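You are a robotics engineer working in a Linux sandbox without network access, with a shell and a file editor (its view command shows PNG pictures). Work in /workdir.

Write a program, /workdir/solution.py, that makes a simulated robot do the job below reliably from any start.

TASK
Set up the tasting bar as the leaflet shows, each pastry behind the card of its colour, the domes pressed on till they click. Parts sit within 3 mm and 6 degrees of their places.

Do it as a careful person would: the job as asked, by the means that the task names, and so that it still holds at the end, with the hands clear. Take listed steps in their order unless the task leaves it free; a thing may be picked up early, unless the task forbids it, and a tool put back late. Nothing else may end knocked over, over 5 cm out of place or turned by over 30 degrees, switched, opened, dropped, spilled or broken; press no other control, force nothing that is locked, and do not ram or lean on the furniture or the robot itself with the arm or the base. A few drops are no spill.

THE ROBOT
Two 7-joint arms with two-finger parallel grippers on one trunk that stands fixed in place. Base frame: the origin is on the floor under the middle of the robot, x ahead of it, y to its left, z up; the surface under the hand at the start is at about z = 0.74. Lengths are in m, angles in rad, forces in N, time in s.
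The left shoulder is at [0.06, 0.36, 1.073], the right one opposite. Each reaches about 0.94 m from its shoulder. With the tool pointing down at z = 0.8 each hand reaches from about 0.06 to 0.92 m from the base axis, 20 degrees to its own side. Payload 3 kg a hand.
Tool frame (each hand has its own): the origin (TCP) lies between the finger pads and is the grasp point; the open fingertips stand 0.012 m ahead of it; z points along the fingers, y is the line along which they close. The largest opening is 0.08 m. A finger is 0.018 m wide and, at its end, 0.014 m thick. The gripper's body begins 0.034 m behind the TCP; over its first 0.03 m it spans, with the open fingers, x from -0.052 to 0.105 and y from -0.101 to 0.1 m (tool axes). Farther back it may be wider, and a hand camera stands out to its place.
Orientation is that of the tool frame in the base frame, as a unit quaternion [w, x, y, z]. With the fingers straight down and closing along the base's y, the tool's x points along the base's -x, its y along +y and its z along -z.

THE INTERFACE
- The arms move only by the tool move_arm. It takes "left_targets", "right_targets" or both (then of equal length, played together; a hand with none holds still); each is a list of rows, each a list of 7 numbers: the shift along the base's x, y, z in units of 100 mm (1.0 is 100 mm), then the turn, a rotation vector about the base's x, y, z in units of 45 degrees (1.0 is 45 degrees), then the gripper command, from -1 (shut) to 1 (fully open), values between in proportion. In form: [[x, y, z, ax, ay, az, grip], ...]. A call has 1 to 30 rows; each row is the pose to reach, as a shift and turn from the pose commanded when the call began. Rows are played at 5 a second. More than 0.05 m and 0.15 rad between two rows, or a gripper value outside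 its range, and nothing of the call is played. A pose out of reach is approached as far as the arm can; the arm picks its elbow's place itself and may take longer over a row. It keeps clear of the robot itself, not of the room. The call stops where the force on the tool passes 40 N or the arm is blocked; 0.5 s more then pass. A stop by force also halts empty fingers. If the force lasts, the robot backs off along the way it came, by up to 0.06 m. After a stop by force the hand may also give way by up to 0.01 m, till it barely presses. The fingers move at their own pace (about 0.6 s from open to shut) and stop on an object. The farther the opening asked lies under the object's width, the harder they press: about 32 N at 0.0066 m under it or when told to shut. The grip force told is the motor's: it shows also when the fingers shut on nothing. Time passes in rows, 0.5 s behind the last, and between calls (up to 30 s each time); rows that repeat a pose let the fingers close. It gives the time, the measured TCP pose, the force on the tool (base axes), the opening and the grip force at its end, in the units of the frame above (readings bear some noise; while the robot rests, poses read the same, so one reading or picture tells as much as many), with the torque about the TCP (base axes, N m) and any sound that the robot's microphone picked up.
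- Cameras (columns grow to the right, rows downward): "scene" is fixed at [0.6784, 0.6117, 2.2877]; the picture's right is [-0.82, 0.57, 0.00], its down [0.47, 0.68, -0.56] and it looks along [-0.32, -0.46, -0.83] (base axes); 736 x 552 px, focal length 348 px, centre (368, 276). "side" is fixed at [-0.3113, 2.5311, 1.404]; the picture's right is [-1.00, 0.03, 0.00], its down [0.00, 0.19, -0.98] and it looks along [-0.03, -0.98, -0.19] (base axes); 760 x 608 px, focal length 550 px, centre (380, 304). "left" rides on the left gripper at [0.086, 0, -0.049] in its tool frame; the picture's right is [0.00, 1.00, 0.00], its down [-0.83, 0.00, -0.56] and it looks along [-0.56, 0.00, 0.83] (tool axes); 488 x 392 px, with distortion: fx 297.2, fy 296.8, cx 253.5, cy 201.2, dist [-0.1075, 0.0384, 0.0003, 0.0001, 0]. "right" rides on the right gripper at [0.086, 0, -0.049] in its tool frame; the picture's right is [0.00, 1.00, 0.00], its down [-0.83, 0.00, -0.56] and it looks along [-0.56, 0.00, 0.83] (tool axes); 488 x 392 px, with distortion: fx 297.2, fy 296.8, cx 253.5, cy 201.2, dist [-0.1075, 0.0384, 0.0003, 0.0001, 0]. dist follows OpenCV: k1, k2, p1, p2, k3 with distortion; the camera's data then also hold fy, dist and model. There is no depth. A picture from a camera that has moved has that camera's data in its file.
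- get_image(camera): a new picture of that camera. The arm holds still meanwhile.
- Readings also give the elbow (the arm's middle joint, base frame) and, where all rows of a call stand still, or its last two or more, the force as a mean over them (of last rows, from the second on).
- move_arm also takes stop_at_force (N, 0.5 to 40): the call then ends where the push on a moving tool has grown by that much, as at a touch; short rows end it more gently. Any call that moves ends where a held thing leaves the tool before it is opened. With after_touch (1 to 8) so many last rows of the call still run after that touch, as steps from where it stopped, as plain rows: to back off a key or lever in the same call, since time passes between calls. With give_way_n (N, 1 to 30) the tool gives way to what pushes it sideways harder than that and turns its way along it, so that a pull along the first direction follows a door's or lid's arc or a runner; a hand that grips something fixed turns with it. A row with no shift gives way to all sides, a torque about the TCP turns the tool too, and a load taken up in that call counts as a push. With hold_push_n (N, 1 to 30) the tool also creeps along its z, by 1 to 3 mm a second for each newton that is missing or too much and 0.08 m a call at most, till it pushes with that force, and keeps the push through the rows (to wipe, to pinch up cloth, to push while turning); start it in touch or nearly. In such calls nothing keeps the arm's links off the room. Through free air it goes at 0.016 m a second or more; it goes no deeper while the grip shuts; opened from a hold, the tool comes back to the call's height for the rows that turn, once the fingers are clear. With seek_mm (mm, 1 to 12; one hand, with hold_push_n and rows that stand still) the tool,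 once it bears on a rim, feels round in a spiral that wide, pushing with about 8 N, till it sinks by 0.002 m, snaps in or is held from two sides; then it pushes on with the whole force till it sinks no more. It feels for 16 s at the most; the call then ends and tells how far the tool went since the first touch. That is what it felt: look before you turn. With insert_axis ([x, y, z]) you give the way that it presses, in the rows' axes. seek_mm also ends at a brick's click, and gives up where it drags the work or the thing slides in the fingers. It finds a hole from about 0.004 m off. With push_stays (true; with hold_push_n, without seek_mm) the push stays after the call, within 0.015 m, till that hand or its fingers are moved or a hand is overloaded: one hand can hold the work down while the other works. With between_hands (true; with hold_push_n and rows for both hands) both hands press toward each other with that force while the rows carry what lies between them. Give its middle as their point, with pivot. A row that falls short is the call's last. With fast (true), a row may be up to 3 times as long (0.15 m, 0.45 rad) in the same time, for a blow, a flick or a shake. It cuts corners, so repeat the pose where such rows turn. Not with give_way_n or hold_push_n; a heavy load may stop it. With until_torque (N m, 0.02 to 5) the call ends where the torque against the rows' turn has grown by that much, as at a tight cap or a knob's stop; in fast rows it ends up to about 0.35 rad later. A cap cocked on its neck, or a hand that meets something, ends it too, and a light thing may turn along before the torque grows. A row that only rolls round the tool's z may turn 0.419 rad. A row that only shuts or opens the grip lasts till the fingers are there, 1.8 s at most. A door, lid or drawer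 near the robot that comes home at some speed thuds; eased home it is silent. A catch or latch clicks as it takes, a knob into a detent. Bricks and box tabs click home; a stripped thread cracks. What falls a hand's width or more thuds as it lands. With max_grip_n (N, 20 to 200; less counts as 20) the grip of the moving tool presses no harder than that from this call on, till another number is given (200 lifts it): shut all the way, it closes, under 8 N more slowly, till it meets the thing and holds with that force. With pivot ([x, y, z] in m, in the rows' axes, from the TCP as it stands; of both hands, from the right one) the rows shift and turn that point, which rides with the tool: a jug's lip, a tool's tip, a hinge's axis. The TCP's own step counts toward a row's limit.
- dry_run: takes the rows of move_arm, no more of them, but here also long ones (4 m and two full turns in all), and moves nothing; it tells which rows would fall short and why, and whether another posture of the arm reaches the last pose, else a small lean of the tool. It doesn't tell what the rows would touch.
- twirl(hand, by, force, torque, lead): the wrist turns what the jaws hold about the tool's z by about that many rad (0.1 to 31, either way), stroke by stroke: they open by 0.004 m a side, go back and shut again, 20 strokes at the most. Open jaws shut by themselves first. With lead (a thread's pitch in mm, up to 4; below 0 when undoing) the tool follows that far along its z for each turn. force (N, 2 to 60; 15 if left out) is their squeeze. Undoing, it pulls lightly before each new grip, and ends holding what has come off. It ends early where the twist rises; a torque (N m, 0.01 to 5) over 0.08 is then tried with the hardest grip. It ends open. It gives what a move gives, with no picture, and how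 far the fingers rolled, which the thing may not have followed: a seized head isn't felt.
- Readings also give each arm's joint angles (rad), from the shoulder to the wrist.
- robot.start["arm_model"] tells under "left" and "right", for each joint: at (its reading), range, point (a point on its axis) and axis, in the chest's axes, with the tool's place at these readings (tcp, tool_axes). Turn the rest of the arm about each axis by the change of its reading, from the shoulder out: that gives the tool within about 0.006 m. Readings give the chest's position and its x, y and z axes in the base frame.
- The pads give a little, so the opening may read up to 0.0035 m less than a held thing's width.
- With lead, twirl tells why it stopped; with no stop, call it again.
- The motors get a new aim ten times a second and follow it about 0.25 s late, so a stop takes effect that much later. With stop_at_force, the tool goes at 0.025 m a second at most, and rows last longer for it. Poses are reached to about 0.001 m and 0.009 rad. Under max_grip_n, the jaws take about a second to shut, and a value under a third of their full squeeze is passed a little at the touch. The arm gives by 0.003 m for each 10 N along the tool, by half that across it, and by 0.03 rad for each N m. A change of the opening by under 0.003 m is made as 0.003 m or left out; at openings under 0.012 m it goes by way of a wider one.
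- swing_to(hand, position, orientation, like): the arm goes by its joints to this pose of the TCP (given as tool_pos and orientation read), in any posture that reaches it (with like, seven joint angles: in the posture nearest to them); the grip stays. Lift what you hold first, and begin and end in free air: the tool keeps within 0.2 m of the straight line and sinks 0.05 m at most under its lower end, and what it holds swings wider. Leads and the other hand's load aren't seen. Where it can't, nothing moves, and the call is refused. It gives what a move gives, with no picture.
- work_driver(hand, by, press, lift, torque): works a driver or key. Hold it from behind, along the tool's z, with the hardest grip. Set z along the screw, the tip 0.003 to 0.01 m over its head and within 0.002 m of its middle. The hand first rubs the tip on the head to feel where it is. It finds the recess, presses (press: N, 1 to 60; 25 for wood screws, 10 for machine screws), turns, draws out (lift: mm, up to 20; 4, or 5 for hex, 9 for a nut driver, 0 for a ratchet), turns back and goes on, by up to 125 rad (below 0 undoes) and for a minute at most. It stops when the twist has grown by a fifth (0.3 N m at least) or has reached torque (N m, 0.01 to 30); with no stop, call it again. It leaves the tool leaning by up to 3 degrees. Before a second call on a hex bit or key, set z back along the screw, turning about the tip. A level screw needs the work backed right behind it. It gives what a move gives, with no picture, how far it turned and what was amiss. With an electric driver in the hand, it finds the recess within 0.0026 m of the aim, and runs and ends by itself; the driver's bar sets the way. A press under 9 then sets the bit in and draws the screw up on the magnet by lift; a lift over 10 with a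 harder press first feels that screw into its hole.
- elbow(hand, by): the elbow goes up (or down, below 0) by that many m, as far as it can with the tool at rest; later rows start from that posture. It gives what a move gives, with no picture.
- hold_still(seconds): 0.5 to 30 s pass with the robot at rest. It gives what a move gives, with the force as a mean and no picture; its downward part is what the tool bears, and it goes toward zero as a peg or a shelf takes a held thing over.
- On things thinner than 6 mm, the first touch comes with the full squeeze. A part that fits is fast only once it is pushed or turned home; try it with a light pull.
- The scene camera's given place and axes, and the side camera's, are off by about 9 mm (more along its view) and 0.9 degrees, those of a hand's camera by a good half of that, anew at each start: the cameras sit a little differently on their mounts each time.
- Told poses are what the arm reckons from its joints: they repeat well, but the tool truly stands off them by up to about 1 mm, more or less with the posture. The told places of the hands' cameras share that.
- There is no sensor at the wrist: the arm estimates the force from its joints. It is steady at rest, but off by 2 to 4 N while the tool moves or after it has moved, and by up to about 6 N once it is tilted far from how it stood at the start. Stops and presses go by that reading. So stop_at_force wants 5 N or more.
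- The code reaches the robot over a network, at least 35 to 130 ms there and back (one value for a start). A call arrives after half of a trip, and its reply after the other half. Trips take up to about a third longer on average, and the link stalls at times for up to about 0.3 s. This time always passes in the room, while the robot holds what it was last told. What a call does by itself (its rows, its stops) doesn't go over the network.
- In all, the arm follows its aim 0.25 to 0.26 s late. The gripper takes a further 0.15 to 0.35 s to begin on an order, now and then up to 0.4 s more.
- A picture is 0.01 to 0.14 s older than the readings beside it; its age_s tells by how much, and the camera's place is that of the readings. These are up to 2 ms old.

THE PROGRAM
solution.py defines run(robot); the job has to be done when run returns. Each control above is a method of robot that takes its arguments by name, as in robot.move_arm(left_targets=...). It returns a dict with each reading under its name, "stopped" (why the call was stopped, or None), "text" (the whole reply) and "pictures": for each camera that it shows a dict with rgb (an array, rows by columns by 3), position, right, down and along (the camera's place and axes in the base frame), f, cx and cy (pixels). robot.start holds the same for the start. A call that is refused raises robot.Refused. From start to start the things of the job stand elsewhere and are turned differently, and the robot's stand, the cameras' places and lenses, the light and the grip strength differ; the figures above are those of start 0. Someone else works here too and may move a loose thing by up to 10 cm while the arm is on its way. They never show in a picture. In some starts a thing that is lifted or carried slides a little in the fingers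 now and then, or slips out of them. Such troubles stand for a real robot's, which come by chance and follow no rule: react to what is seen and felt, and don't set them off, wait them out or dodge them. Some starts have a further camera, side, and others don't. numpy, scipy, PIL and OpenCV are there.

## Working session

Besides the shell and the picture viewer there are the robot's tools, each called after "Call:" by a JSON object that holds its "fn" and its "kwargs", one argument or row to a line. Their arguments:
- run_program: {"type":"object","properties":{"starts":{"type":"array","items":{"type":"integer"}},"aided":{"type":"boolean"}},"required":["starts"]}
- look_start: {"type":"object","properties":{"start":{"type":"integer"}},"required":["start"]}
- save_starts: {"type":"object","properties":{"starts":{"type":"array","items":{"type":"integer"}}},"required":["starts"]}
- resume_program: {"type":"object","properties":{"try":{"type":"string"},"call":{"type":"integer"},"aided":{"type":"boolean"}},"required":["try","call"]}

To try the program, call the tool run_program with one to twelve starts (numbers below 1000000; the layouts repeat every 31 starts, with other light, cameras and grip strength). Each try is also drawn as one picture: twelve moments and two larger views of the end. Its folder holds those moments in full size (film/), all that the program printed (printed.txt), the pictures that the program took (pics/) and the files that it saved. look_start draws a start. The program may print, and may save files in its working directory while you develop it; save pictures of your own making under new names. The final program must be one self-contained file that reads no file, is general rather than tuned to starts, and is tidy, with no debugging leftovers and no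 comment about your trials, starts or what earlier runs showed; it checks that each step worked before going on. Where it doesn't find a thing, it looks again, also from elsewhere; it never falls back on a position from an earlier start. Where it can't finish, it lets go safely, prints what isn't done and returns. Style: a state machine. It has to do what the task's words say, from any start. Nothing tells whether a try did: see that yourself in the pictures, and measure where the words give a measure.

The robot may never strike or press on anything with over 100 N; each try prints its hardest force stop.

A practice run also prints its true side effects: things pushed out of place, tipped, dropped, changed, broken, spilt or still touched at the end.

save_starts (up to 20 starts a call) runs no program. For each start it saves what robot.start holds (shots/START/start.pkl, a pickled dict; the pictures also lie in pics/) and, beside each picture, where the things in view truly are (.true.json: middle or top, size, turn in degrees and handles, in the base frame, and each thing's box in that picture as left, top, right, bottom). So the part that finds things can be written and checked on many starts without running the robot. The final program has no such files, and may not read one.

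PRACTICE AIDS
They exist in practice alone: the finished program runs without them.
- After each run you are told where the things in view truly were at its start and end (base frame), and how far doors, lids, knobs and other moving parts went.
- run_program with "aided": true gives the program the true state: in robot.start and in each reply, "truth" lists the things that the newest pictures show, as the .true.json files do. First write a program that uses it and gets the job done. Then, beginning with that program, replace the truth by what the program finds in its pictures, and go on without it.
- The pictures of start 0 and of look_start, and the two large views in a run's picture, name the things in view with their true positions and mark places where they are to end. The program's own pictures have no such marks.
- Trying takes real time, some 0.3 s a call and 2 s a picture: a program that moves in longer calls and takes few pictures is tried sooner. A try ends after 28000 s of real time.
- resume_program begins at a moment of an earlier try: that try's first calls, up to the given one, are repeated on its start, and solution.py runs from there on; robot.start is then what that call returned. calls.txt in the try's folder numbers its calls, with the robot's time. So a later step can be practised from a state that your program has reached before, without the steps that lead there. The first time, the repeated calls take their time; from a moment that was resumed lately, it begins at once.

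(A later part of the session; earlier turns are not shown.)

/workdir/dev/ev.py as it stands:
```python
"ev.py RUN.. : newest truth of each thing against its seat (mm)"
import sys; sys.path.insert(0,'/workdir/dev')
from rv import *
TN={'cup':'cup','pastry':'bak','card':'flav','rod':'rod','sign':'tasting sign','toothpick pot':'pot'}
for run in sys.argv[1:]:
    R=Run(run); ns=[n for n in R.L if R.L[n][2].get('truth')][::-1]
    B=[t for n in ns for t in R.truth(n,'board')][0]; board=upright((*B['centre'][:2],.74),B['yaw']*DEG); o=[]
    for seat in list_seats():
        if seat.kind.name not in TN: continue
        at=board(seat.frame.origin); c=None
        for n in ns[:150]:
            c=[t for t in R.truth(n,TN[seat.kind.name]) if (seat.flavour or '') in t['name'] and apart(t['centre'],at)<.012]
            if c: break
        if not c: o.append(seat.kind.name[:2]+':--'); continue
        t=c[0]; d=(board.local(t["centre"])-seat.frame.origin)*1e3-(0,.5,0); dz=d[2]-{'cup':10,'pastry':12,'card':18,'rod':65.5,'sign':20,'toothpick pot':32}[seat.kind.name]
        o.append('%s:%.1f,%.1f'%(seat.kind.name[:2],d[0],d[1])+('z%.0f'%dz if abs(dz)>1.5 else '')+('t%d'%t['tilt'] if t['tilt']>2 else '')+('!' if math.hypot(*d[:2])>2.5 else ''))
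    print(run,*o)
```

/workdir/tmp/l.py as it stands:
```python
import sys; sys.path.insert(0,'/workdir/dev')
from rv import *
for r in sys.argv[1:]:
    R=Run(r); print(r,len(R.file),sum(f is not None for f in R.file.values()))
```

Call:
{"fn": "run_program", "kwargs": {
  "starts": [322,323,324,325,326,327,328,329,330,331],
  "aided": true
}}

```text
start 322: the program ran to its end; ended at 910 s after 645 calls; force stops 0; side effects: none; picture: runs/056_start322/film.png
truly, at the start (base frame, m): tasting board middle [0.667, 0.075, 0.755], turned -94.0 degrees; sample cup middle [0.592, 0.366, 0.75], turned -141.0 degrees; green bakpia pastry middle [0.829, 0.347, 0.756], turned 83.0 degrees; green flavour card middle [0.846, -0.109, 0.768], turned -90.0 degrees; sample cup middle [0.42, 0.468, 0.75], turned -18.0 degrees; yellow bakpia pastry middle [0.844, 0.466, 0.756], turned 83.0 degrees; yellow flavour card middle [0.847, -0.269, 0.768], turned -90.0 degrees; sample cup middle [0.593, 0.467, 0.75], turned 57.0 degrees; purple bakpia pastry middle [0.822, 0.287, 0.756], turned 83.0 degrees; purple flavour card middle [0.846, -0.029, 0.768], turned -90.0 degrees; sample cup middle [0.693, 0.462, 0.75], turned -97.0 degrees; brown bakpia pastry middle [0.837, 0.406, 0.756], turned 83.0 degrees; brown flavour card middle [0.846, -0.189, 0.768], turned -90.0 degrees; sign rod middle [0.84, 0.18, 0.813], turned 74.0 degrees; sign rod middle [0.822, 0.113, 0.813], turned 74.0 degrees; tasting sign middle [0.555, 0.1, 0.762], turned -90.0 degrees
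truly, at the end (base frame, m): tasting board middle [0.667, 0.075, 0.755], turned -94.0 degrees; sample cup middle [0.676, 0.221, 0.772], turned -147.0 degrees; green bakpia pastry middle [0.677, 0.221, 0.779], turned 71.0 degrees; green flavour card middle [0.626, 0.223, 0.776], turned -94.0 degrees; sample cup middle [0.661, -0.014, 0.772], turned -21.0 degrees; yellow bakpia pastry middle [0.672, 0.142, 0.779], turned 78.0 degrees; yellow flavour card middle [0.62, 0.145, 0.776], turned -94.0 degrees; sample cup middle [0.666, 0.064, 0.772], turned 53.0 degrees; purple bakpia pastry middle [0.667, 0.064, 0.779], turned 79.0 degrees; purple flavour card middle [0.615, 0.068, 0.776], turned -94.0 degrees; sample cup middle [0.671, 0.142, 0.772], turned -102.0 degrees; brown bakpia pastry middle [0.661, -0.014, 0.779], turned 78.0 degrees; brown flavour card middle [0.609, -0.01, 0.776], turned -94.0 degrees; sign rod middle [0.715, -0.028, 0.82], turned 70.0 degrees; sign rod middle [0.729, 0.171, 0.82], turned 70.0 degrees; tasting sign middle [0.722, 0.072, 0.893], turned -94.0 degrees

start 323: the program ran to its end; ended at 925 s after 673 calls; force stops 0; side effects: none; picture: runs/056_start323/film.png
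truly, at the start (base frame, m): tasting board middle [0.647, -0.165, 0.755], turned -89.0 degrees; sample cup middle [0.819, 0.275, 0.75], turned -35.0 degrees; green bakpia pastry middle [0.802, 0.058, 0.756], turned 92.0 degrees; green flavour card middle [0.783, -0.391, 0.768], turned -92.0 degrees; sample cup middle [0.689, 0.155, 0.75], turned -3.0 degrees; yellow bakpia pastry middle [0.797, 0.178, 0.756], turned 92.0 degrees; yellow flavour card middle [0.776, -0.551, 0.768], turned -92.0 degrees; sample cup middle [0.552, 0.119, 0.75], turned -28.0 degrees; purple bakpia pastry middle [0.805, -0.002, 0.756], turned 92.0 degrees; purple flavour card middle [0.786, -0.311, 0.768], turned -92.0 degrees; sample cup middle [0.523, 0.295, 0.75], turned -179.0 degrees; brown bakpia pastry middle [0.8, 0.118, 0.756], turned 92.0 degrees; brown flavour card middle [0.779, -0.471, 0.768], turned -92.0 degrees; sign rod middle [0.798, -0.1, 0.813], turned 88.0 degrees; sign rod middle [0.795, -0.17, 0.813], turned 88.0 degrees; tasting sign middle [0.36, -0.169, 0.762], turned 25.0 degrees
truly, at the end (base frame, m): tasting board middle [0.647, -0.165, 0.755], turned -89.0 degrees; sample cup middle [0.648, -0.176, 0.772], turned -33.0 degrees; green bakpia pastry middle [0.645, -0.02, 0.779], turned 94.0 degrees; green flavour card middle [0.594, -0.021, 0.776], turned -89.0 degrees; sample cup middle [0.646, -0.098, 0.772], turned -2.0 degrees; yellow bakpia pastry middle [0.647, -0.098, 0.779], turned 93.0 degrees; yellow flavour card middle [0.595, -0.099, 0.776], turned -89.0 degrees; sample cup middle [0.645, -0.021, 0.772], turned -26.0 degrees; purple bakpia pastry middle [0.648, -0.177, 0.779], turned 92.0 degrees; purple flavour card middle [0.596, -0.177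, 0.776], turned -89.0 degrees; sample cup middle [0.648, -0.254, 0.772], turned -157.0 degrees; brown bakpia pastry middle [0.648, -0.253, 0.779], turned 93.0 degrees; brown flavour card middle [0.595, -0.254, 0.776], turned -89.0 degrees; sign rod middle [0.701, -0.064, 0.82], turned 89.0 degrees; sign rod middle [0.703, -0.265, 0.82], turned 89.0 degrees; tasting sign middle [0.702, -0.165, 0.893], turned 91.0 degrees

start 324: the program ran to its end; ended at 991 s after 676 calls; force stops 0; side effects: none; picture: runs/056_start324/film.png
truly, at the start (base frame, m): tasting board middle [0.642, 0.154, 0.755], turned -91.0 degrees; sample cup middle [0.645, 0.484, 0.75], turned -150.0 degrees; green bakpia pastry middle [0.793, 0.362, 0.756], turned 85.0 degrees; green flavour card middle [0.778, -0.065, 0.768], turned -89.0 degrees; sample cup middle [0.367, 0.223, 0.75], turned 61.0 degrees; yellow bakpia pastry middle [0.803, 0.482, 0.756], turned 85.0 degrees; yellow flavour card middle [0.78, -0.225, 0.768], turned -89.0 degrees; sample cup middle [0.807, 0.603, 0.75], turned -142.0 degrees; purple bakpia pastry middle [0.789, 0.302, 0.756], turned 85.0 degrees; purple flavour card middle [0.776, 0.015, 0.768], turned -89.0 degrees; sample cup middle [0.379, 0.498, 0.75], turned 3.0 degrees; brown bakpia pastry middle [0.798, 0.422, 0.756], turned 85.0 degrees; brown flavour card middle [0.779, -0.145, 0.768], turned -89.0 degrees; sign rod middle [0.778, 0.172, 0.813], turned 90.0 degrees; sign rod middle [0.777, 0.102, 0.813], turned 90.0 degrees; tasting sign middle [0.513, 0.15, 0.762], turned -104.0 degrees
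truly, at the end (base frame, m): tasting board middle [0.642, 0.154, 0.755], turned -91.0 degrees; sample cup middle [0.645, 0.299, 0.772], turned -151.0 degrees; green bakpia pastry middle [0.645, 0.298, 0.779], turned 83.0 degrees; green flavour card middle [0.594, 0.301, 0.776], turned -91.0 degrees; sample cup middle [0.643, 0.221, 0.772], turned 60.0 degrees; yellow bakpia pastry middle [0.643, 0.22, 0.779], turned 85.0 degrees; yellow flavour card middle [0.593, 0.222, 0.776], turned -91.0 degrees; sample cup middle [0.639, 0.064, 0.772], turned -143.0 degrees; purple bakpia pastry middle [0.642, 0.143, 0.779], turned 77.0 degrees; purple flavour card middle [0.591, 0.144, 0.776], turned -91.0 degrees; sample cup middle [0.641, 0.143, 0.772], turned 2.0 degrees; brown bakpia pastry middle [0.64, 0.065, 0.779], turned 83.0 degrees; brown flavour card middle [0.588, 0.066, 0.776], turned -92.0 degrees; sign rod middle [0.699, 0.253, 0.819], turned 87.0 degrees; sign rod middle [0.695, 0.053, 0.82], turned 89.0 degrees; tasting sign middle [0.697, 0.152, 0.893], turned -91.0 degrees

start 325: the program ran to its end; ended at 1034 s after 730 calls; force stops 0; side effects: none; picture: runs/056_start325/film.png
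truly, at the start (base frame, m): tasting board middle [0.643, -0.032, 0.755], turned -91.0 degrees; sample cup middle [0.515, 0.213, 0.75], turned 22.0 degrees; green bakpia pastry middle [0.812, 0.186, 0.756], turned 90.0 degrees; green flavour card middle [0.78, -0.24, 0.768], turned -90.0 degrees; sample cup middle [0.502, 0.334, 0.75], turned 58.0 degrees; yellow bakpia pastry middle [0.811, 0.306, 0.756], turned 90.0 degrees; yellow flavour card middle [0.78, -0.4, 0.768], turned -90.0 degrees; sample cup middle [0.604, 0.281, 0.75], turned 117.0 degrees; purple bakpia pastry middle [0.813, 0.126, 0.756], turned 90.0 degrees; purple flavour card middle [0.78, -0.16, 0.768], turned -90.0 degrees; sample cup middle [0.712, 0.386, 0.75], turned 27.0 degrees; brown bakpia pastry middle [0.812, 0.246, 0.756], turned 90.0 degrees; brown flavour card middle [0.78, -0.32, 0.768], turned -90.0 degrees; sign rod middle [0.791, 0.006, 0.813], turned 73.0 degrees; sign rod middle [0.77, -0.061, 0.813], turned 73.0 degrees; tasting sign middle [0.446, 0.03, 0.762], turned 38.0 degrees
truly, at the end (base frame, m): tasting board middle [0.643, -0.032, 0.755], turned -91.0 degrees; sample cup middle [0.647, 0.114, 0.772], turned 21.0 degrees; green bakpia pastry middle [0.646, 0.113, 0.779], turned 94.0 degrees; green flavour card middle [0.595, 0.115, 0.776], turned -91.0 degrees; sample cup middle [0.641, -0.122, 0.772], turned 57.0 degrees; yellow bakpia pastry middle [0.644, 0.036, 0.779], turned 94.0 degrees; yellow flavour card middle [0.591, 0.036, 0.776], turned -91.0 degrees; sample cup middle [0.644, 0.036, 0.772], turned 115.0 degrees; purple bakpia pastry middle [0.642, -0.043, 0.779], turned 89.0 degrees; purple flavour card middle [0.59, -0.041, 0.776], turned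 -91.0 degrees; sample cup middle [0.642, -0.043, 0.772], turned 25.0 degrees; brown bakpia pastry middle [0.641, -0.121, 0.779], turned 84.0 degrees; brown flavour card middle [0.588, -0.12, 0.776], turned -91.0 degrees; sign rod middle [0.695, -0.133, 0.82], turned 71.0 degrees; sign rod middle [0.7, 0.067, 0.82], turned 70.0 degrees; tasting sign middle [0.698, -0.034, 0.893], turned 88.0 degrees
yellow pastry: slipped out

start 326: the program ran to its end; ended at 977 s after 688 calls; force stops 0; side effects: none; picture: runs/056_start326/film.png
truly, at the start (base frame, m): tasting board middle [0.686, 0.013, 0.755], turned -91.0 degrees; sample cup middle [0.549, 0.275, 0.75], turned -90.0 degrees; green bakpia pastry middle [0.844, 0.209, 0.756], turned 101.0 degrees; green flavour card middle [0.851, -0.214, 0.768], turned -88.0 degrees; sample cup middle [0.562, 0.397, 0.75], turned -76.0 degrees; yellow bakpia pastry middle [0.821, 0.327, 0.756], turned 101.0 degrees; yellow flavour card middle [0.856, -0.374, 0.768], turned -88.0 degrees; sample cup middle [0.666, 0.303, 0.75], turned 118.0 degrees; purple bakpia pastry middle [0.855, 0.15, 0.756], turned 101.0 degrees; purple flavour card middle [0.848, -0.135, 0.768], turned -88.0 degrees; sample cup middle [0.706, 0.449, 0.75], turned 2.0 degrees; brown bakpia pastry middle [0.832, 0.268, 0.756], turned 101.0 degrees; brown flavour card middle [0.853, -0.294, 0.768], turned -88.0 degrees; sign rod middle [0.834, 0.049, 0.813], turned 82.0 degrees; sign rod middle [0.824, -0.02, 0.813], turned 82.0 degrees; tasting sign middle [0.479, -0.047, 0.762], turned 39.0 degrees
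truly, at the end (base frame, m): tasting board middle [0.686, 0.013, 0.755], turned -91.0 degrees; sample cup middle [0.686, 0.079, 0.772], turned -91.0 degrees; green bakpia pastry middle [0.688, 0.158, 0.779], turned 101.0 degrees; green flavour card middle [0.636, 0.158, 0.776], turned -91.0 degrees; sample cup middle [0.685, 0.001, 0.772], turned -77.0 degrees; yellow bakpia pastry middle [0.686, 0.079, 0.779], turned 105.0 degrees; yellow flavour card middle [0.634, 0.08, 0.776], turned -91.0 degrees; sample cup middle [0.687, 0.158, 0.772], turned 118.0 degrees; purple bakpia pastry middle [0.685, 0.002, 0.779], turned 93.0 degrees; purple flavour card middle [0.634, 0.002, 0.776], turned -91.0 degrees; sample cup middle [0.684, -0.076, 0.772], turned 2.0 degrees; brown bakpia pastry middle [0.685, -0.076, 0.779], turned 102.0 degrees; brown flavour card middle [0.633, -0.076, 0.776], turned -91.0 degrees; sign rod middle [0.742, 0.111, 0.819], turned 79.0 degrees; sign rod middle [0.739, -0.088, 0.819], turned 83.0 degrees; tasting sign middle [0.741, 0.011, 0.892], turned 89.0 degrees
yellow pastry: slipped out

start 327: the program ran to its end; ended at 1076 s after 706 calls; force stops 0; side effects: none; picture: runs/056_start327/film.png
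truly, at the start (base frame, m): tasting board middle [0.6, 0.036, 0.755], turned -94.0 degrees; sample cup middle [0.49, 0.324, 0.75], turned 129.0 degrees; green bakpia pastry middle [0.83, 0.265, 0.756], turned 86.0 degrees; green flavour card middle [0.769, -0.129, 0.768], turned -83.0 degrees; sample cup middle [0.645, 0.496, 0.75], turned 155.0 degrees; yellow bakpia pastry middle [0.839, 0.385, 0.756], turned 86.0 degrees; yellow flavour card middle [0.787, -0.288, 0.768], turned -83.0 degrees; sample cup middle [0.719, 0.326, 0.75], turned 101.0 degrees; purple bakpia pastry middle [0.825, 0.205, 0.756], turned 86.0 degrees; purple flavour card middle [0.759, -0.049, 0.768], turned -83.0 degrees; sample cup middle [0.515, 0.421, 0.75], turned -94.0 degrees; brown bakpia pastry middle [0.835, 0.325, 0.756], turned 86.0 degrees; brown flavour card middle [0.778, -0.208, 0.768], turned -83.0 degrees; sign rod middle [0.766, 0.109, 0.813], turned 97.0 degrees; sign rod middle [0.775, 0.04, 0.813], turned 97.0 degrees; tasting sign middle [0.427, 0.14, 0.762], turned -101.0 degrees
truly, at the end (base frame, m): tasting board middle [0.6, 0.036, 0.755], turned -94.0 degrees; sample cup middle [0.604, 0.102, 0.772], turned 125.0 degrees; green bakpia pastry middle [0.609, 0.179, 0.779], turned 84.0 degrees; green flavour card middle [0.558, 0.184, 0.776], turned -94.0 degrees; sample cup middle [0.599, 0.025, 0.772], turned 151.0 degrees; yellow bakpia pastry middle [0.604, 0.102, 0.779], turned 81.0 degrees; yellow flavour card middle [0.551, 0.106, 0.776], turned -94.0 degrees; sample cup middle [0.61, 0.181, 0.772], turned 97.0 degrees; purple bakpia pastry middle [0.598, 0.025, 0.779], turned 82.0 degrees; purple flavour card middle [0.546, 0.029, 0.776], turned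 -94.0 degrees; sample cup middle [0.594, -0.053, 0.772], turned -98.0 degrees; brown bakpia pastry middle [0.593, -0.053, 0.779], turned 79.0 degrees; brown flavour card middle [0.542, -0.05, 0.776], turned -94.0 degrees; sign rod middle [0.661, 0.132, 0.82], turned 94.0 degrees; sign rod middle [0.648, -0.068, 0.819], turned 94.0 degrees; tasting sign middle [0.655, 0.031, 0.893], turned -94.0 degrees
brown pastry: slipped out

start 328: the program ran to its end; ended at 920 s after 657 calls; force stops 0; side effects: none; picture: runs/056_start328/film.png
truly, at the start (base frame, m): tasting board middle [0.681, -0.121, 0.755], turned -94.0 degrees; sample cup middle [0.604, 0.162, 0.75], turned -52.0 degrees; green bakpia pastry middle [0.829, 0.096, 0.756], turned 91.0 degrees; green flavour card middle [0.818, -0.298, 0.768], turned -86.0 degrees; sample cup middle [0.476, 0.247, 0.75], turned -65.0 degrees; yellow bakpia pastry middle [0.827, 0.216, 0.756], turned 91.0 degrees; yellow flavour card middle [0.829, -0.457, 0.768], turned -86.0 degrees; sample cup middle [0.638, 0.416, 0.75], turned 171.0 degrees; purple bakpia pastry middle [0.83, 0.036, 0.756], turned 91.0 degrees; purple flavour card middle [0.812, -0.218, 0.768], turned -86.0 degrees; sample cup middle [0.58, 0.24, 0.75], turned -88.0 degrees; brown bakpia pastry middle [0.828, 0.156, 0.756], turned 91.0 degrees; brown flavour card middle [0.823, -0.378, 0.768], turned -86.0 degrees; sign rod middle [0.83, -0.058, 0.813], turned 79.0 degrees; sign rod middle [0.816, -0.126, 0.813], turned 79.0 degrees; tasting sign middle [0.418, -0.106, 0.762], turned -125.0 degrees
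truly, at the end (base frame, m): tasting board middle [0.681, -0.121, 0.755], turned -94.0 degrees; sample cup middle [0.691, 0.024, 0.772], turned -56.0 degrees; green bakpia pastry middle [0.69, 0.024, 0.779], turned 88.0 degrees; green flavour card middle [0.64, 0.027, 0.776], turned -94.0 degrees; sample cup middle [0.68, -0.132, 0.772], turned -69.0 degrees; yellow bakpia pastry middle [0.686, -0.054, 0.779], turned 90.0 degrees; yellow flavour card middle [0.633, -0.05, 0.776], turned -94.0 degrees; sample cup middle [0.674, -0.21, 0.772], turned 170.0 degrees; purple bakpia pastry middle [0.68, -0.131, 0.779], turned 86.0 degrees; purple flavour card middle [0.627, -0.128, 0.776], turned -94.0 degrees; sample cup middle [0.686, -0.054, 0.772], turned -93.0 degrees; brown bakpia pastry middle [0.674, -0.209, 0.779], turned 87.0 degrees; brown flavour card middle [0.623, -0.206, 0.776], turned -94.0 degrees; sign rod middle [0.728, -0.225, 0.82], turned 75.0 degrees; sign rod middle [0.743, -0.025, 0.82], turned 75.0 degrees; tasting sign middle [0.735, -0.125, 0.893], turned -94.0 degrees

start 329: the program ran to its end; ended at 1279 s after 869 calls; force stops 0; side effects: none; picture: runs/056_start329/film.png
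truly, at the start (base frame, m): tasting board middle [0.608, 0.188, 0.755], turned -91.0 degrees; sample cup middle [0.66, 0.447, 0.75], turned 97.0 degrees; green bakpia pastry middle [0.756, 0.357, 0.756], turned 85.0 degrees; green flavour card middle [0.78, -0.04, 0.768], turned -90.0 degrees; sample cup middle [0.894, 0.332, 0.75], turned 179.0 degrees; yellow bakpia pastry middle [0.766, 0.477, 0.756], turned 85.0 degrees; yellow flavour card middle [0.78, -0.2, 0.768], turned -90.0 degrees; sample cup middle [0.372, 0.548, 0.75], turned 140.0 degrees; purple bakpia pastry middle [0.751, 0.297, 0.756], turned 85.0 degrees; purple flavour card middle [0.78, 0.04, 0.768], turned -90.0 degrees; sample cup middle [0.379, 0.263, 0.75], turned -148.0 degrees; brown bakpia pastry middle [0.761, 0.417, 0.756], turned 85.0 degrees; brown flavour card middle [0.78, -0.12, 0.768], turned -90.0 degrees; sign rod middle [0.741, 0.197, 0.813], turned 105.0 degrees; sign rod middle [0.759, 0.13, 0.813], turned 105.0 degrees; tasting sign middle [0.504, 0.162, 0.762], turned -89.0 degrees
truly, at the end (base frame, m): tasting board middle [0.608, 0.188, 0.755], turned -91.0 degrees; sample cup middle [0.61, 0.333, 0.772], turned 90.0 degrees; green bakpia pastry middle [0.611, 0.333, 0.779], turned 82.0 degrees; green flavour card middle [0.559, 0.334, 0.776], turned -91.0 degrees; sample cup middle [0.606, 0.099, 0.772], turned -164.0 degrees; yellow bakpia pastry middle [0.609, 0.254, 0.779], turned 86.0 degrees; yellow flavour card middle [0.557, 0.256, 0.776], turned -91.0 degrees; sample cup middle [0.608, 0.177, 0.772], turned 139.0 degrees; purple bakpia pastry middle [0.608, 0.176, 0.779], turned 84.0 degrees; purple flavour card middle [0.555, 0.178, 0.776], turned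 -91.0 degrees; sample cup middle [0.608, 0.255, 0.772], turned -146.0 degrees; brown bakpia pastry middle [0.605, 0.099, 0.779], turned 84.0 degrees; brown flavour card middle [0.553, 0.1, 0.776], turned -91.0 degrees; sign rod middle [0.664, 0.287, 0.82], turned 102.0 degrees; sign rod middle [0.661, 0.087, 0.819], turned 104.0 degrees; tasting sign middle [0.662, 0.188, 0.893], turned -91.0 degrees
dome: has not clicked
yellow card: slipped out

start 330: the program ran to its end; ended at 961 s after 698 calls; force stops 0; side effects: none; picture: runs/056_start330/film.png
truly, at the start (base frame, m): tasting board middle [0.627, 0.025, 0.755], turned -91.0 degrees; sample cup middle [0.391, 0.364, 0.75], turned -135.0 degrees; green bakpia pastry middle [0.771, 0.224, 0.756], turned 91.0 degrees; green flavour card middle [0.77, -0.201, 0.768], turned -88.0 degrees; sample cup middle [0.394, 0.183, 0.75], turned 81.0 degrees; yellow bakpia pastry middle [0.77, 0.344, 0.756], turned 91.0 degrees; yellow flavour card middle [0.775, -0.361, 0.768], turned -88.0 degrees; sample cup middle [0.902, 0.272, 0.75], turned 58.0 degrees; purple bakpia pastry middle [0.772, 0.164, 0.756], turned 91.0 degrees; purple flavour card middle [0.768, -0.121, 0.768], turned -88.0 degrees; sample cup middle [0.605, 0.396, 0.75], turned 7.0 degrees; brown bakpia pastry middle [0.771, 0.284, 0.756], turned 91.0 degrees; brown flavour card middle [0.773, -0.281, 0.768], turned -88.0 degrees; sign rod middle [0.812, 0.074, 0.813], turned 100.0 degrees; sign rod middle [0.825, 0.005, 0.813], turned 100.0 degrees; tasting sign middle [0.415, 0.052, 0.762], turned -39.0 degrees
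truly, at the end (base frame, m): tasting board middle [0.627, 0.025, 0.755], turned -91.0 degrees; sample cup middle [0.627, 0.015, 0.772], turned -136.0 degrees; green bakpia pastry middle [0.63, 0.17, 0.779], turned 86.0 degrees; green flavour card middle [0.579, 0.171, 0.776], turned -92.0 degrees; sample cup middle [0.629, 0.092, 0.772], turned 80.0 degrees; yellow bakpia pastry middle [0.629, 0.092, 0.779], turned 84.0 degrees; yellow flavour card middle [0.578, 0.093, 0.776], turned -91.0 degrees; sample cup middle [0.625, -0.063, 0.772], turned 58.0 degrees; purple bakpia pastry middle [0.628, 0.015, 0.779], turned 90.0 degrees; purple flavour card middle [0.575, 0.015, 0.776], turned -91.0 degrees; sample cup middle [0.63, 0.17, 0.772], turned 6.0 degrees; brown bakpia pastry middle [0.624, -0.063, 0.779], turned 93.0 degrees; brown flavour card middle [0.574, -0.063, 0.776], turned -91.0 degrees; sign rod middle [0.685, 0.124, 0.82], turned 99.0 degrees; sign rod middle [0.68, -0.076, 0.82], turned 98.0 degrees; tasting sign middle [0.682, 0.025, 0.893], turned -91.0 degrees

start 331: the program ran to its end; ended at 1093 s after 768 calls; force stops 0; side effects: none; picture: runs/056_start331/film.png
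truly, at the start (base frame, m): tasting board middle [0.695, 0.012, 0.755], turned -91.0 degrees; sample cup middle [0.482, 0.107, 0.75], turned -39.0 degrees; green bakpia pastry middle [0.854, 0.276, 0.756], turned 91.0 degrees; green flavour card middle [0.83, -0.14, 0.768], turned -90.0 degrees; sample cup middle [0.648, 0.377, 0.75], turned -144.0 degrees; yellow bakpia pastry middle [0.853, 0.396, 0.756], turned 91.0 degrees; yellow flavour card middle [0.83, -0.3, 0.768], turned -90.0 degrees; sample cup middle [0.463, 0.276, 0.75], turned -171.0 degrees; purple bakpia pastry middle [0.855, 0.216, 0.756], turned 91.0 degrees; purple flavour card middle [0.83, -0.06, 0.768], turned -90.0 degrees; sample cup middle [0.645, 0.529, 0.75], turned -73.0 degrees; brown bakpia pastry middle [0.853, 0.336, 0.756], turned 91.0 degrees; brown flavour card middle [0.83, -0.22, 0.768], turned -90.0 degrees; sign rod middle [0.866, 0.124, 0.813], turned 83.0 degrees; sign rod middle [0.857, 0.054, 0.813], turned 83.0 degrees; tasting sign middle [0.562, 0.24, 0.762], turned -90.0 degrees
truly, at the end (base frame, m): tasting board middle [0.695, 0.012, 0.755], turned -91.0 degrees; sample cup middle [0.695, 0.079, 0.772], turned -40.0 degrees; green bakpia pastry middle [0.697, 0.157, 0.779], turned 91.0 degrees; green flavour card middle [0.645, 0.158, 0.776], turned -91.0 degrees; sample cup middle [0.698, 0.158, 0.772], turned -145.0 degrees; yellow bakpia pastry middle [0.696, 0.078, 0.779], turned 91.0 degrees; yellow flavour card middle [0.644, 0.079, 0.776], turned -91.0 degrees; sample cup middle [0.695, 0.0, 0.772], turned -170.0 degrees; purple bakpia pastry middle [0.695, 0.001, 0.779], turned 91.0 degrees; purple flavour card middle [0.642, 0.001, 0.776],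 turned -91.0 degrees; sample cup middle [0.692, -0.078, 0.772], turned -74.0 degrees; brown bakpia pastry middle [0.694, -0.077, 0.779], turned 90.0 degrees; brown flavour card middle [0.641, -0.077, 0.776], turned -91.0 degrees; sign rod middle [0.752, 0.11, 0.82], turned 82.0 degrees; sign rod middle [0.748, -0.089, 0.819], turned 80.0 degrees; tasting sign middle [0.75, 0.01, 0.893], turned -91.0 degrees
green card: slipped out
sign: slipped out
```

```bash
cd /workdir; ls; ls runs | tail -20; cat dev/build.sh; wc -l dev/src/*
```

```text
__pycache__
dev
pics
runs
shots
solution.py
start0
tmp
054_start316
054_start317
054_start318
054_start319
054_start320
054_start321
055_start312
055_start316
055_start318
055_start319
056_start322
056_start323
056_start324
056_start325
056_start326
056_start327
056_start328
056_start329
056_start330
056_start331
#!/bin/bash
# build.sh [experiment.py] : src + experiment + logger ; build.sh final : src only
cd /workdir
if [ "$1" = final ]; then cat dev/src/*.py > solution.py; else cat dev/src/*.py $1 dev/logger.py > solution.py; fi
python3 -m py_compile solution.py
   110 dev/src/00_head.py
    33 dev/src/02_parts.py
   163 dev/src/05_arm.py
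   124 dev/src/10_view.py
   164 dev/src/15_edges.py
   113 dev/src/20_board.py
    43 dev/src/22_leaflet.py
   444 dev/src/25_looks.py
   396 dev/src/30_scene.py
   123 dev/src/35_reach.py
   183 dev/src/40_plan.py
   468 dev/src/50_job.py
  2364 total
```

```bash
cd /workdir; timeout 500 python3 tmp/l.py $(cd runs; ls -d 056_*) 2>&1 | tail -12
```

```text
056_start322 154 154
056_start323 161 161
056_start324 161 161
056_start325 175 175
056_start326 166 166
056_start327 168 168
056_start328 157 157
056_start329 208 208
056_start330 161 161
056_start331 186 186
```

```bash
cd /workdir; cat dev/src/00_head.py dev/src/02_parts.py dev/src/05_arm.py
```

```text
"""Sets up the tasting bar: cups, pastries, domes, cards, toothpick pot, rods and sign, in the leaflet's order.

The hand cameras are calibrated on the finger pads and the board. Parts are spotted by colour and measured by
fitting their outlines; a planner picks the hand, the grip and a clear path; a state machine does and checks each step.
"""
import copy
import itertools
import math
from collections import Counter, namedtuple
from enum import Enum, auto

import cv2
import numpy as np
from scipy.optimize import least_squares
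from scipy.spatial.transform import Rotation

DEG = math.pi / 180
UP = np.array([0.0, 0.0, 1.0])
TOOL_DOWN = np.diag([-1.0, 1.0, -1.0])


# ---------------------------------------------------------------- geometry (metres, radians)

def unit(v):
    v = np.asarray(v, float)
    return v / np.maximum(np.linalg.norm(v, axis=-1, keepdims=True), 1e-12)


def wrap(angle, period=2 * math.pi):
    return (angle + period / 2) % period - period / 2


def turn(rotation_vector):
    return cv2.Rodrigues(np.array(rotation_vector, float))[0]


def corners(x, y, z):
    return np.array(list(itertools.product(x, y, z)), float)


class Frame:
    """A place and three axes. Calling it takes points from its own axes to those it is given in."""

    def __init__(self, origin, axes=np.eye(3)):
        self.origin, self.axes = np.array(origin, float), axes

    def __call__(self, points):
        return np.asarray(points, float) @ self.axes.T + self.origin

    def __matmul__(self, other):
        return Frame(self(other.origin), self.axes @ other.axes)

    def local(self, points):
        return (np.asarray(points, float) - self.origin) @ self.axes

    def inverse(self):
        return Frame(-self.origin @ self.axes, self.axes.T)

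    def moved(self, change):
        """This frame after a shift and a turn (six numbers) in its own axes."""
        return self @ Frame(change[:3], turn(change[3:]))

    @property
    def yaw(self):
        return math.atan2(self.axes[1, 0], self.axes[0, 0])

    @property
    def tilt(self):
        return math.acos(np.clip(self.axes[2, 2], -1, 1))


def upright(place, yaw=0.0):
    return Frame(place, turn(yaw * UP))


def like(frame, other):
    """The frame, or the one turned half round its z, whichever points more like the other."""
    return frame if frame.axes[:, 0] @ other.axes[:, 0] >= 0 else frame.moved((0, 0, 0, 0, 0, math.pi))


def sideways(vector):
    """The vector without its vertical part."""
    return vector * (1.0 - UP)


def apart(a, b):
    """The distance of two places as seen from above."""
    return math.hypot(a[0] - b[0], a[1] - b[1])


def pose_at(point, yaw, pitch=0.0, roll=0.0):
    """A tool pose. Yaw counts whole turns; pitch leans the tool about its closing axis, camera side up."""
    return np.array([point[0], point[1], point[2], yaw, pitch, roll], float)


def tool_axes(poses):
    return Rotation.from_euler('ZYX', np.asarray(poses)[..., 3:]).as_matrix() @ TOOL_DOWN


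def tool_frame(pose):
    return Frame(pose[:3], tool_axes(pose))


def tool_pose(frame, near_yaw):
    yaw, pitch, roll = Rotation.from_matrix(frame.axes @ TOOL_DOWN).as_euler('ZYX')
    return pose_at(frame.origin, near_yaw + wrap(yaw - near_yaw), pitch, roll)


def raised(poses, by):
    return poses + np.array([0, 0, by, 0, 0, 0])


# ---------------------------------------------------------------- the table and the board

TABLE_Z = 0.74
WORK_X, WORK_Y = (0.22, 1.02), (-0.74, 0.78)

# The board's x runs from left to right as its front shows it, its y from the front to the back.
BOARD_HALF, BOARD_TOP = (0.2, 0.0725), 0.03
WELL_X, WELL_Y = (-0.145, -0.067, 0.011, 0.089), -0.0005
SLOT_Y = -0.0525
POT_WELL_X = 0.165
HOLE_X, HOLE_Y = (-0.1, 0.1), 0.0545
FLAVOURS = ('green', 'yellow', 'purple', 'brown')       # from left to right, as the leaflet shows them


class Solid:
    """An upright box with rounded corners in its frame; without half widths it is a cylinder."""

    def __init__(self, frame, half, radius, low, high):
        self.frame, self.half, self.radius, self.low, self.high = frame, half, radius, low, high
        angle = np.arange(12) * math.pi / 6
        ring = radius * np.c_[np.cos(angle), np.sin(angle), 0 * angle]
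        box = corners({-half[0], half[0]}, {-half[1], half[1]}, (low, high))
        self.hull = frame((box[:, None] + ring).reshape(-1, 3))
        self.bounds = self.hull.min(axis=0), self.hull.max(axis=0)

    def distance(self, points):
        p = self.frame.local(points)
        x, y = np.abs(p[..., 0]) - self.half[0], np.abs(p[..., 1]) - self.half[1]
        side = np.hypot(np.maximum(x, 0), np.maximum(y, 0)) + np.minimum(np.maximum(x, y), 0) - self.radius
        end = np.maximum(self.low - p[..., 2], p[..., 2] - self.high)
        return np.hypot(np.maximum(side, 0), np.maximum(end, 0)) + np.minimum(np.maximum(side, end), 0)


# ---------------------------------------------------------------- the arms

ROWS_A_SECOND, MOST_ROWS = 5, 30
FULL_OPENING = 0.08
PLAIN_POSTURE = [-0.32, -0.4, 0.0, 2.3, 0.0, 1.45, -0.32]


class Link:
    """The connection to the robot; keeps the newest readings and the sounds heard."""

    def __init__(self, robot):
        self.robot, self.readings, self.sounds = robot, robot.start, []

    def call(self, control, **arguments):
        reply = getattr(self.robot, control)(**arguments)
        if 'left_tool_pos' in reply:
            self.readings = reply
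        if reply.get('heard'):
            self.sounds.append(str(reply['heard']))
        return reply


class Arm:
    """One arm with its gripper and its hand camera."""

    def __init__(self, link, name):
        self.link, self.name = link, name
        self.side = 1.0 if name == 'left' else -1.0
        start = link.robot.start
        model = start['arm_model'][name]
        self.shoulder = np.array(start['chest position']) + model['point'][0]
        self.yaw_range = model['range'][6]
        self.yaw, self.asked_opening, self.camera = 0.0, FULL_OPENING, None
        self.park = pose_at((0.42, 0.48 * self.side, 1.12), 0.0, 15 * DEG)

    def read(self, what):
        return np.array(self.link.readings[f'{self.name}_{what}'], float)

    @property
    def tool(self):
        return Frame(self.read('tool_pos'), Rotation.from_quat(np.roll(self.read('orientation'), -1)).as_matrix())

    @property
    def pose(self):
        return tool_pose(self.tool, self.yaw)

    @property
    def opening(self):
        return float(self.read('grip_width'))

    @property
    def is_shut(self):
        return self.opening < 0.0015

    @property
    def push(self):
        """The upward force on the tool."""
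        return float(self.read('ft_force')[2])

    @property
    def squeeze(self):
        return float(self.read('grasp_force'))

    @property
    def twist(self):
        """The roll of the upper arm, which creeps away from zero as the hand goes round the table."""
        return abs(self.read('joint angles')[2])

    def swing_home(self):
        """Goes by the joints to the parking pose, in the arm's plain posture."""
        x, y, z, w = Rotation.from_matrix(tool_axes(self.park)).as_quat()
        try:
            self.link.call('swing_to', hand=self.name, position=self.park[:3].tolist(), orientation=[w, x, y, z], like=PLAIN_POSTURE)
            self.yaw = self.park[3]
        except self.link.robot.Refused as refusal:
            print('The arm could not be parked:', refusal)

    def rows(self, shifts, turns, openings=None):
        openings = np.full(len(shifts), self.asked_opening) if openings is None else np.array(openings)
        grips = np.clip(2 * openings / FULL_OPENING - 1, -1, 1)
        return {f'{self.name}_targets': np.c_[shifts * 10, turns / (45 * DEG), grips].tolist()}

    def rows_to(self, poses):
        tool = self.tool
        turns = Rotation.from_matrix(tool_axes(poses) @ tool.axes.T).as_rotvec()
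        past_half_turn = np.abs(turns[:, 2] - (poses[:, 3] - self.pose[3])) > math.pi
        turns[past_half_turn] -= 2 * math.pi * unit(turns[past_half_turn])
        return self.rows(poses[:, :3] - tool.origin, turns)

    def play(self, poses, **options):
        """Plays these poses, one a row. Returns whether the arm got through them all."""
        calls = max(len(poses) / MOST_ROWS, np.ptp(np.array(poses)[:, 3]) / (130 * DEG))
        for part in np.array_split(np.array(poses), math.ceil(calls)):
            reply = self.link.call('move_arm', **self.rows_to(part), **options)
            self.yaw = min(part[:, 3], key=lambda yaw: abs(wrap(yaw - self.pose[3])))
            if reply['stopped'] or 'out of reach' in reply['text']:
                return False
        return True

    def move(self, *waypoints, speed=0.18, **options):
        """Goes through the waypoints in straight lines and comes to rest. Returns whether it got there."""
        poses = spaced([self.pose, *waypoints], speed / ROWS_A_SECOND, 0.125)
        return self.play(poses + [poses[-1]], **options)

    def rise(self, by, speed=0.1):
        return self.move(raised(self.pose, by), speed=speed)

    def lower(self, goal, force, step=0.004):
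        """Goes down to the goal until it is there or touches something; returns the height left.

        The force is estimated and may jump in free air, so a touch counts when it repeats at the same height.
        """
        last_stop = math.inf
        while True:
            height = self.pose[2] - goal[2]
            heights = np.linspace(height, 0, max(1, math.ceil(height / step)) + 1)[1:]
            arrived = self.play([raised(goal, z) for z in heights], stop_at_force=force)
            height = self.pose[2] - goal[2]
            if arrived or height < 0.0012 or height > last_stop - 0.001 or self.is_shut:
                return height
            last_stop, goal = height, raised(self.pose, -height)

    def nudge(self, shift, **options):
        """Shifts the commanded pose, also while the tool presses on something."""
        shifts = np.outer([0.5, 1, 1], shift)
        return self.link.call('move_arm', **self.rows(shifts, 0 * shifts), **options)

    def set_opening(self, opening, **options):
        self.asked_opening = opening
        self.nudge(np.zeros(3), **options)

    def cradle(self, openings, sink):
        """Takes the fingers through these openings, one a row, while the tool sinks a little."""
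        shifts = np.outer(np.minimum(np.arange(1, len(openings) + 1) / 2, 1), -sink * UP)
        self.asked_opening = openings[-1]
        self.link.call('move_arm', **self.rows(shifts, 0 * shifts, openings))

    def can_follow(self, waypoints):
        """Asks the robot whether the arm can go through these waypoints from where it is."""
        poses = [a + (b - a) * t for a, b in itertools.pairwise([self.pose, *waypoints])
                 for t in np.linspace(0, 1, math.ceil(abs(b[3] - a[3]) / (45 * DEG) + 1e-9) + 1)[1:]]
        try:
            return 'fall short' not in self.link.call('dry_run', **self.rows_to(np.array(poses)))['text']
        except self.link.robot.Refused:
            return False

    def look(self):
        picture = self.link.call('get_image', camera=self.name)['pictures'][self.name]
        self.camera = self.camera or Camera(picture, self.tool)
        return View(picture, self.camera, self.opening)


def spaced(waypoints, shift_step, turn_step):
    """Poses along the waypoints, at most one step apart, with a soft start and stop on each leg."""
    poses = []
    for a, b in itertools.pairwise(waypoints):
        steps = max(np.linalg.norm(b[:3] - a[:3]) / shift_step, np.linalg.norm(b[3:] - a[3:]) / turn_step)
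        weights = np.ones(1) if steps < 0.5 else np.r_[0.5, np.ones(math.ceil(steps - 1 + 1e-9)), 0.5]
        if steps > 0.01 or not poses:
            poses += [a + (b - a) * t for t in np.cumsum(weights) / weights.sum()]
    return poses
```

```bash
cd /workdir; timeout 500 python3 dev/ev.py $(cd runs; ls -d 056_*) 2>&1 | tail -60 | cut -c1-260
```

```text
056_start322 cu:-1.3,-1.2 cu:-0.1,-0.7 cu:0.0,-0.2 cu:0.2,0.2 pa:-1.3,-0.2 pa:-0.2,0.3 pa:-0.0,0.8 pa:0.2,0.2 ca:0.2,0.8t5 ca:0.4,0.2 ca:-0.4,0.6 ca:-0.2,0.1 to:-0.7,1.5z60 ro:-0.1,0.2 ro:-0.6,0.1 si:-0.8,0.1z3
056_start323 cu:1.0,0.5 cu:-0.0,0.2 cu:0.0,0.8 cu:0.0,-0.6 pa:-0.0,0.5 pa:0.0,1.2 pa:1.0,0.8 pa:-1.0,-0.5 ca:0.1,1.5t5 ca:0.1,1.2t5 ca:0.1,0.8t5 ca:-0.9,-1.5 to:0.0,-0.9 ro:-0.0,0.8 ro:1.0,-0.8 si:1.0,-0.0z3
056_start324 cu:-0.0,0.5 cu:-0.0,-0.2 cu:0.0,-0.8 cu:1.0,-1.4 pa:1.0,0.5 pa:1.0,-0.2 pa:-0.0,0.2 pa:0.0,-0.4 ca:-1.1,1.4 ca:-0.1,1.8t4 ca:-0.1,1.2t4 ca:-0.1,-0.5 to:0.0,-0.1 ro:0.0,0.3 ro:0.1,-0.2 si:1.0,0.0z3
056_start325 cu:-1.0,1.5 cu:-1.0,-0.2 cu:0.0,-0.8 cu:1.0,-0.4 pa:-0.0,0.5 pa:-1.0,-0.2 pa:0.0,-0.8 pa:0.0,-0.4 ca:-1.1,1.4t5 ca:-0.1,-1.2t3 ca:-1.1,-0.8t3 ca:-0.1,-1.5 to:-0.9,-2.1 ro:0.0,0.3 ro:0.1,-1.2 si:1.0,0.0z3
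056_start326 cu:0.0,-1.5 cu:1.0,-1.2 cu:1.0,-0.8 cu:0.0,-0.4 pa:-0.0,-0.5 pa:1.0,-1.2 pa:0.0,-0.8 pa:0.0,0.6 ca:0.9,-0.5t3 ca:0.9,-1.2 ca:0.9,0.2t3 ca:0.9,0.6t5 to:0.0,-0.1 ro:1.0,-0.7 ro:0.1,-0.2 si:1.0,0.0z2
056_start327 cu:-0.3,-0.1 cu:0.9,-0.6 cu:0.0,-0.2 cu:0.2,0.2 pa:1.7,-1.0 pa:0.9,-0.6 pa:0.1,-1.2 pa:0.3,-0.8 ca:0.3,-0.2t4 ca:0.6,-1.8t4 ca:-0.3,-1.4t4 ca:0.8,0.1 to:-0.6,0.5 ro:-0.0,-0.8 ro:0.4,0.1 si:1.2,0.2z3
056_start328 cu:-0.3,-0.1 cu:-0.2,0.3 cu:0.0,-0.2 cu:0.3,-0.8 pa:-0.3,-1.1 pa:-0.2,0.3 pa:-1.0,-0.3 pa:-0.7,-0.8 ca:0.2,0.8t3 ca:-0.5,-0.8 ca:-0.3,-1.4 ca:-0.2,0.1t3 to:-0.6,0.5 ro:-0.1,0.2 ro:0.5,-0.9 si:0.2,-0.9z3
056_start329 cu:-0.0,-0.5 cu:0.0,-1.2 cu:-0.0,0.2 cu:0.0,-0.4 pa:-0.0,0.5 pa:1.0,-0.2 pa:1.0,0.2 pa:0.0,-1.4 ca:-0.1,0.5 ca:-0.1,-0.2 ca:-0.1,-0.8 ca:-0.1,-1.5 to:0.0,-1.1 ro:0.0,-0.7 ro:0.1,-0.2 si:-0.9,-1.0z3
056_start330 cu:-0.0,0.5 cu:-0.0,0.8 cu:-1.0,0.2 cu:-1.0,-0.5 pa:-0.0,0.5 pa:-0.0,0.8 pa:-1.0,1.2 pa:-1.0,-1.5 ca:-0.1,1.5 ca:-0.1,1.8t5 ca:-0.1,0.2 ca:-0.1,0.5t5 to:0.0,-1.1 ro:0.0,1.3 ro:0.1,-0.2 si:-1.0,-0.0z3
056_start331 cu:-1.0,0.5 cu:0.0,-1.2 cu:1.0,0.2 cu:1.0,-1.4 pa:-0.0,-0.5 pa:1.0,-0.2 pa:-0.0,0.2 pa:0.0,0.6 ca:-0.1,-0.5t3 ca:0.9,-0.2 ca:0.9,-0.8t3 ca:0.9,-0.4 to:0.0,-0.1 ro:1.0,0.3 ro:0.1,-0.2 si:1.0,0.0z3
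```

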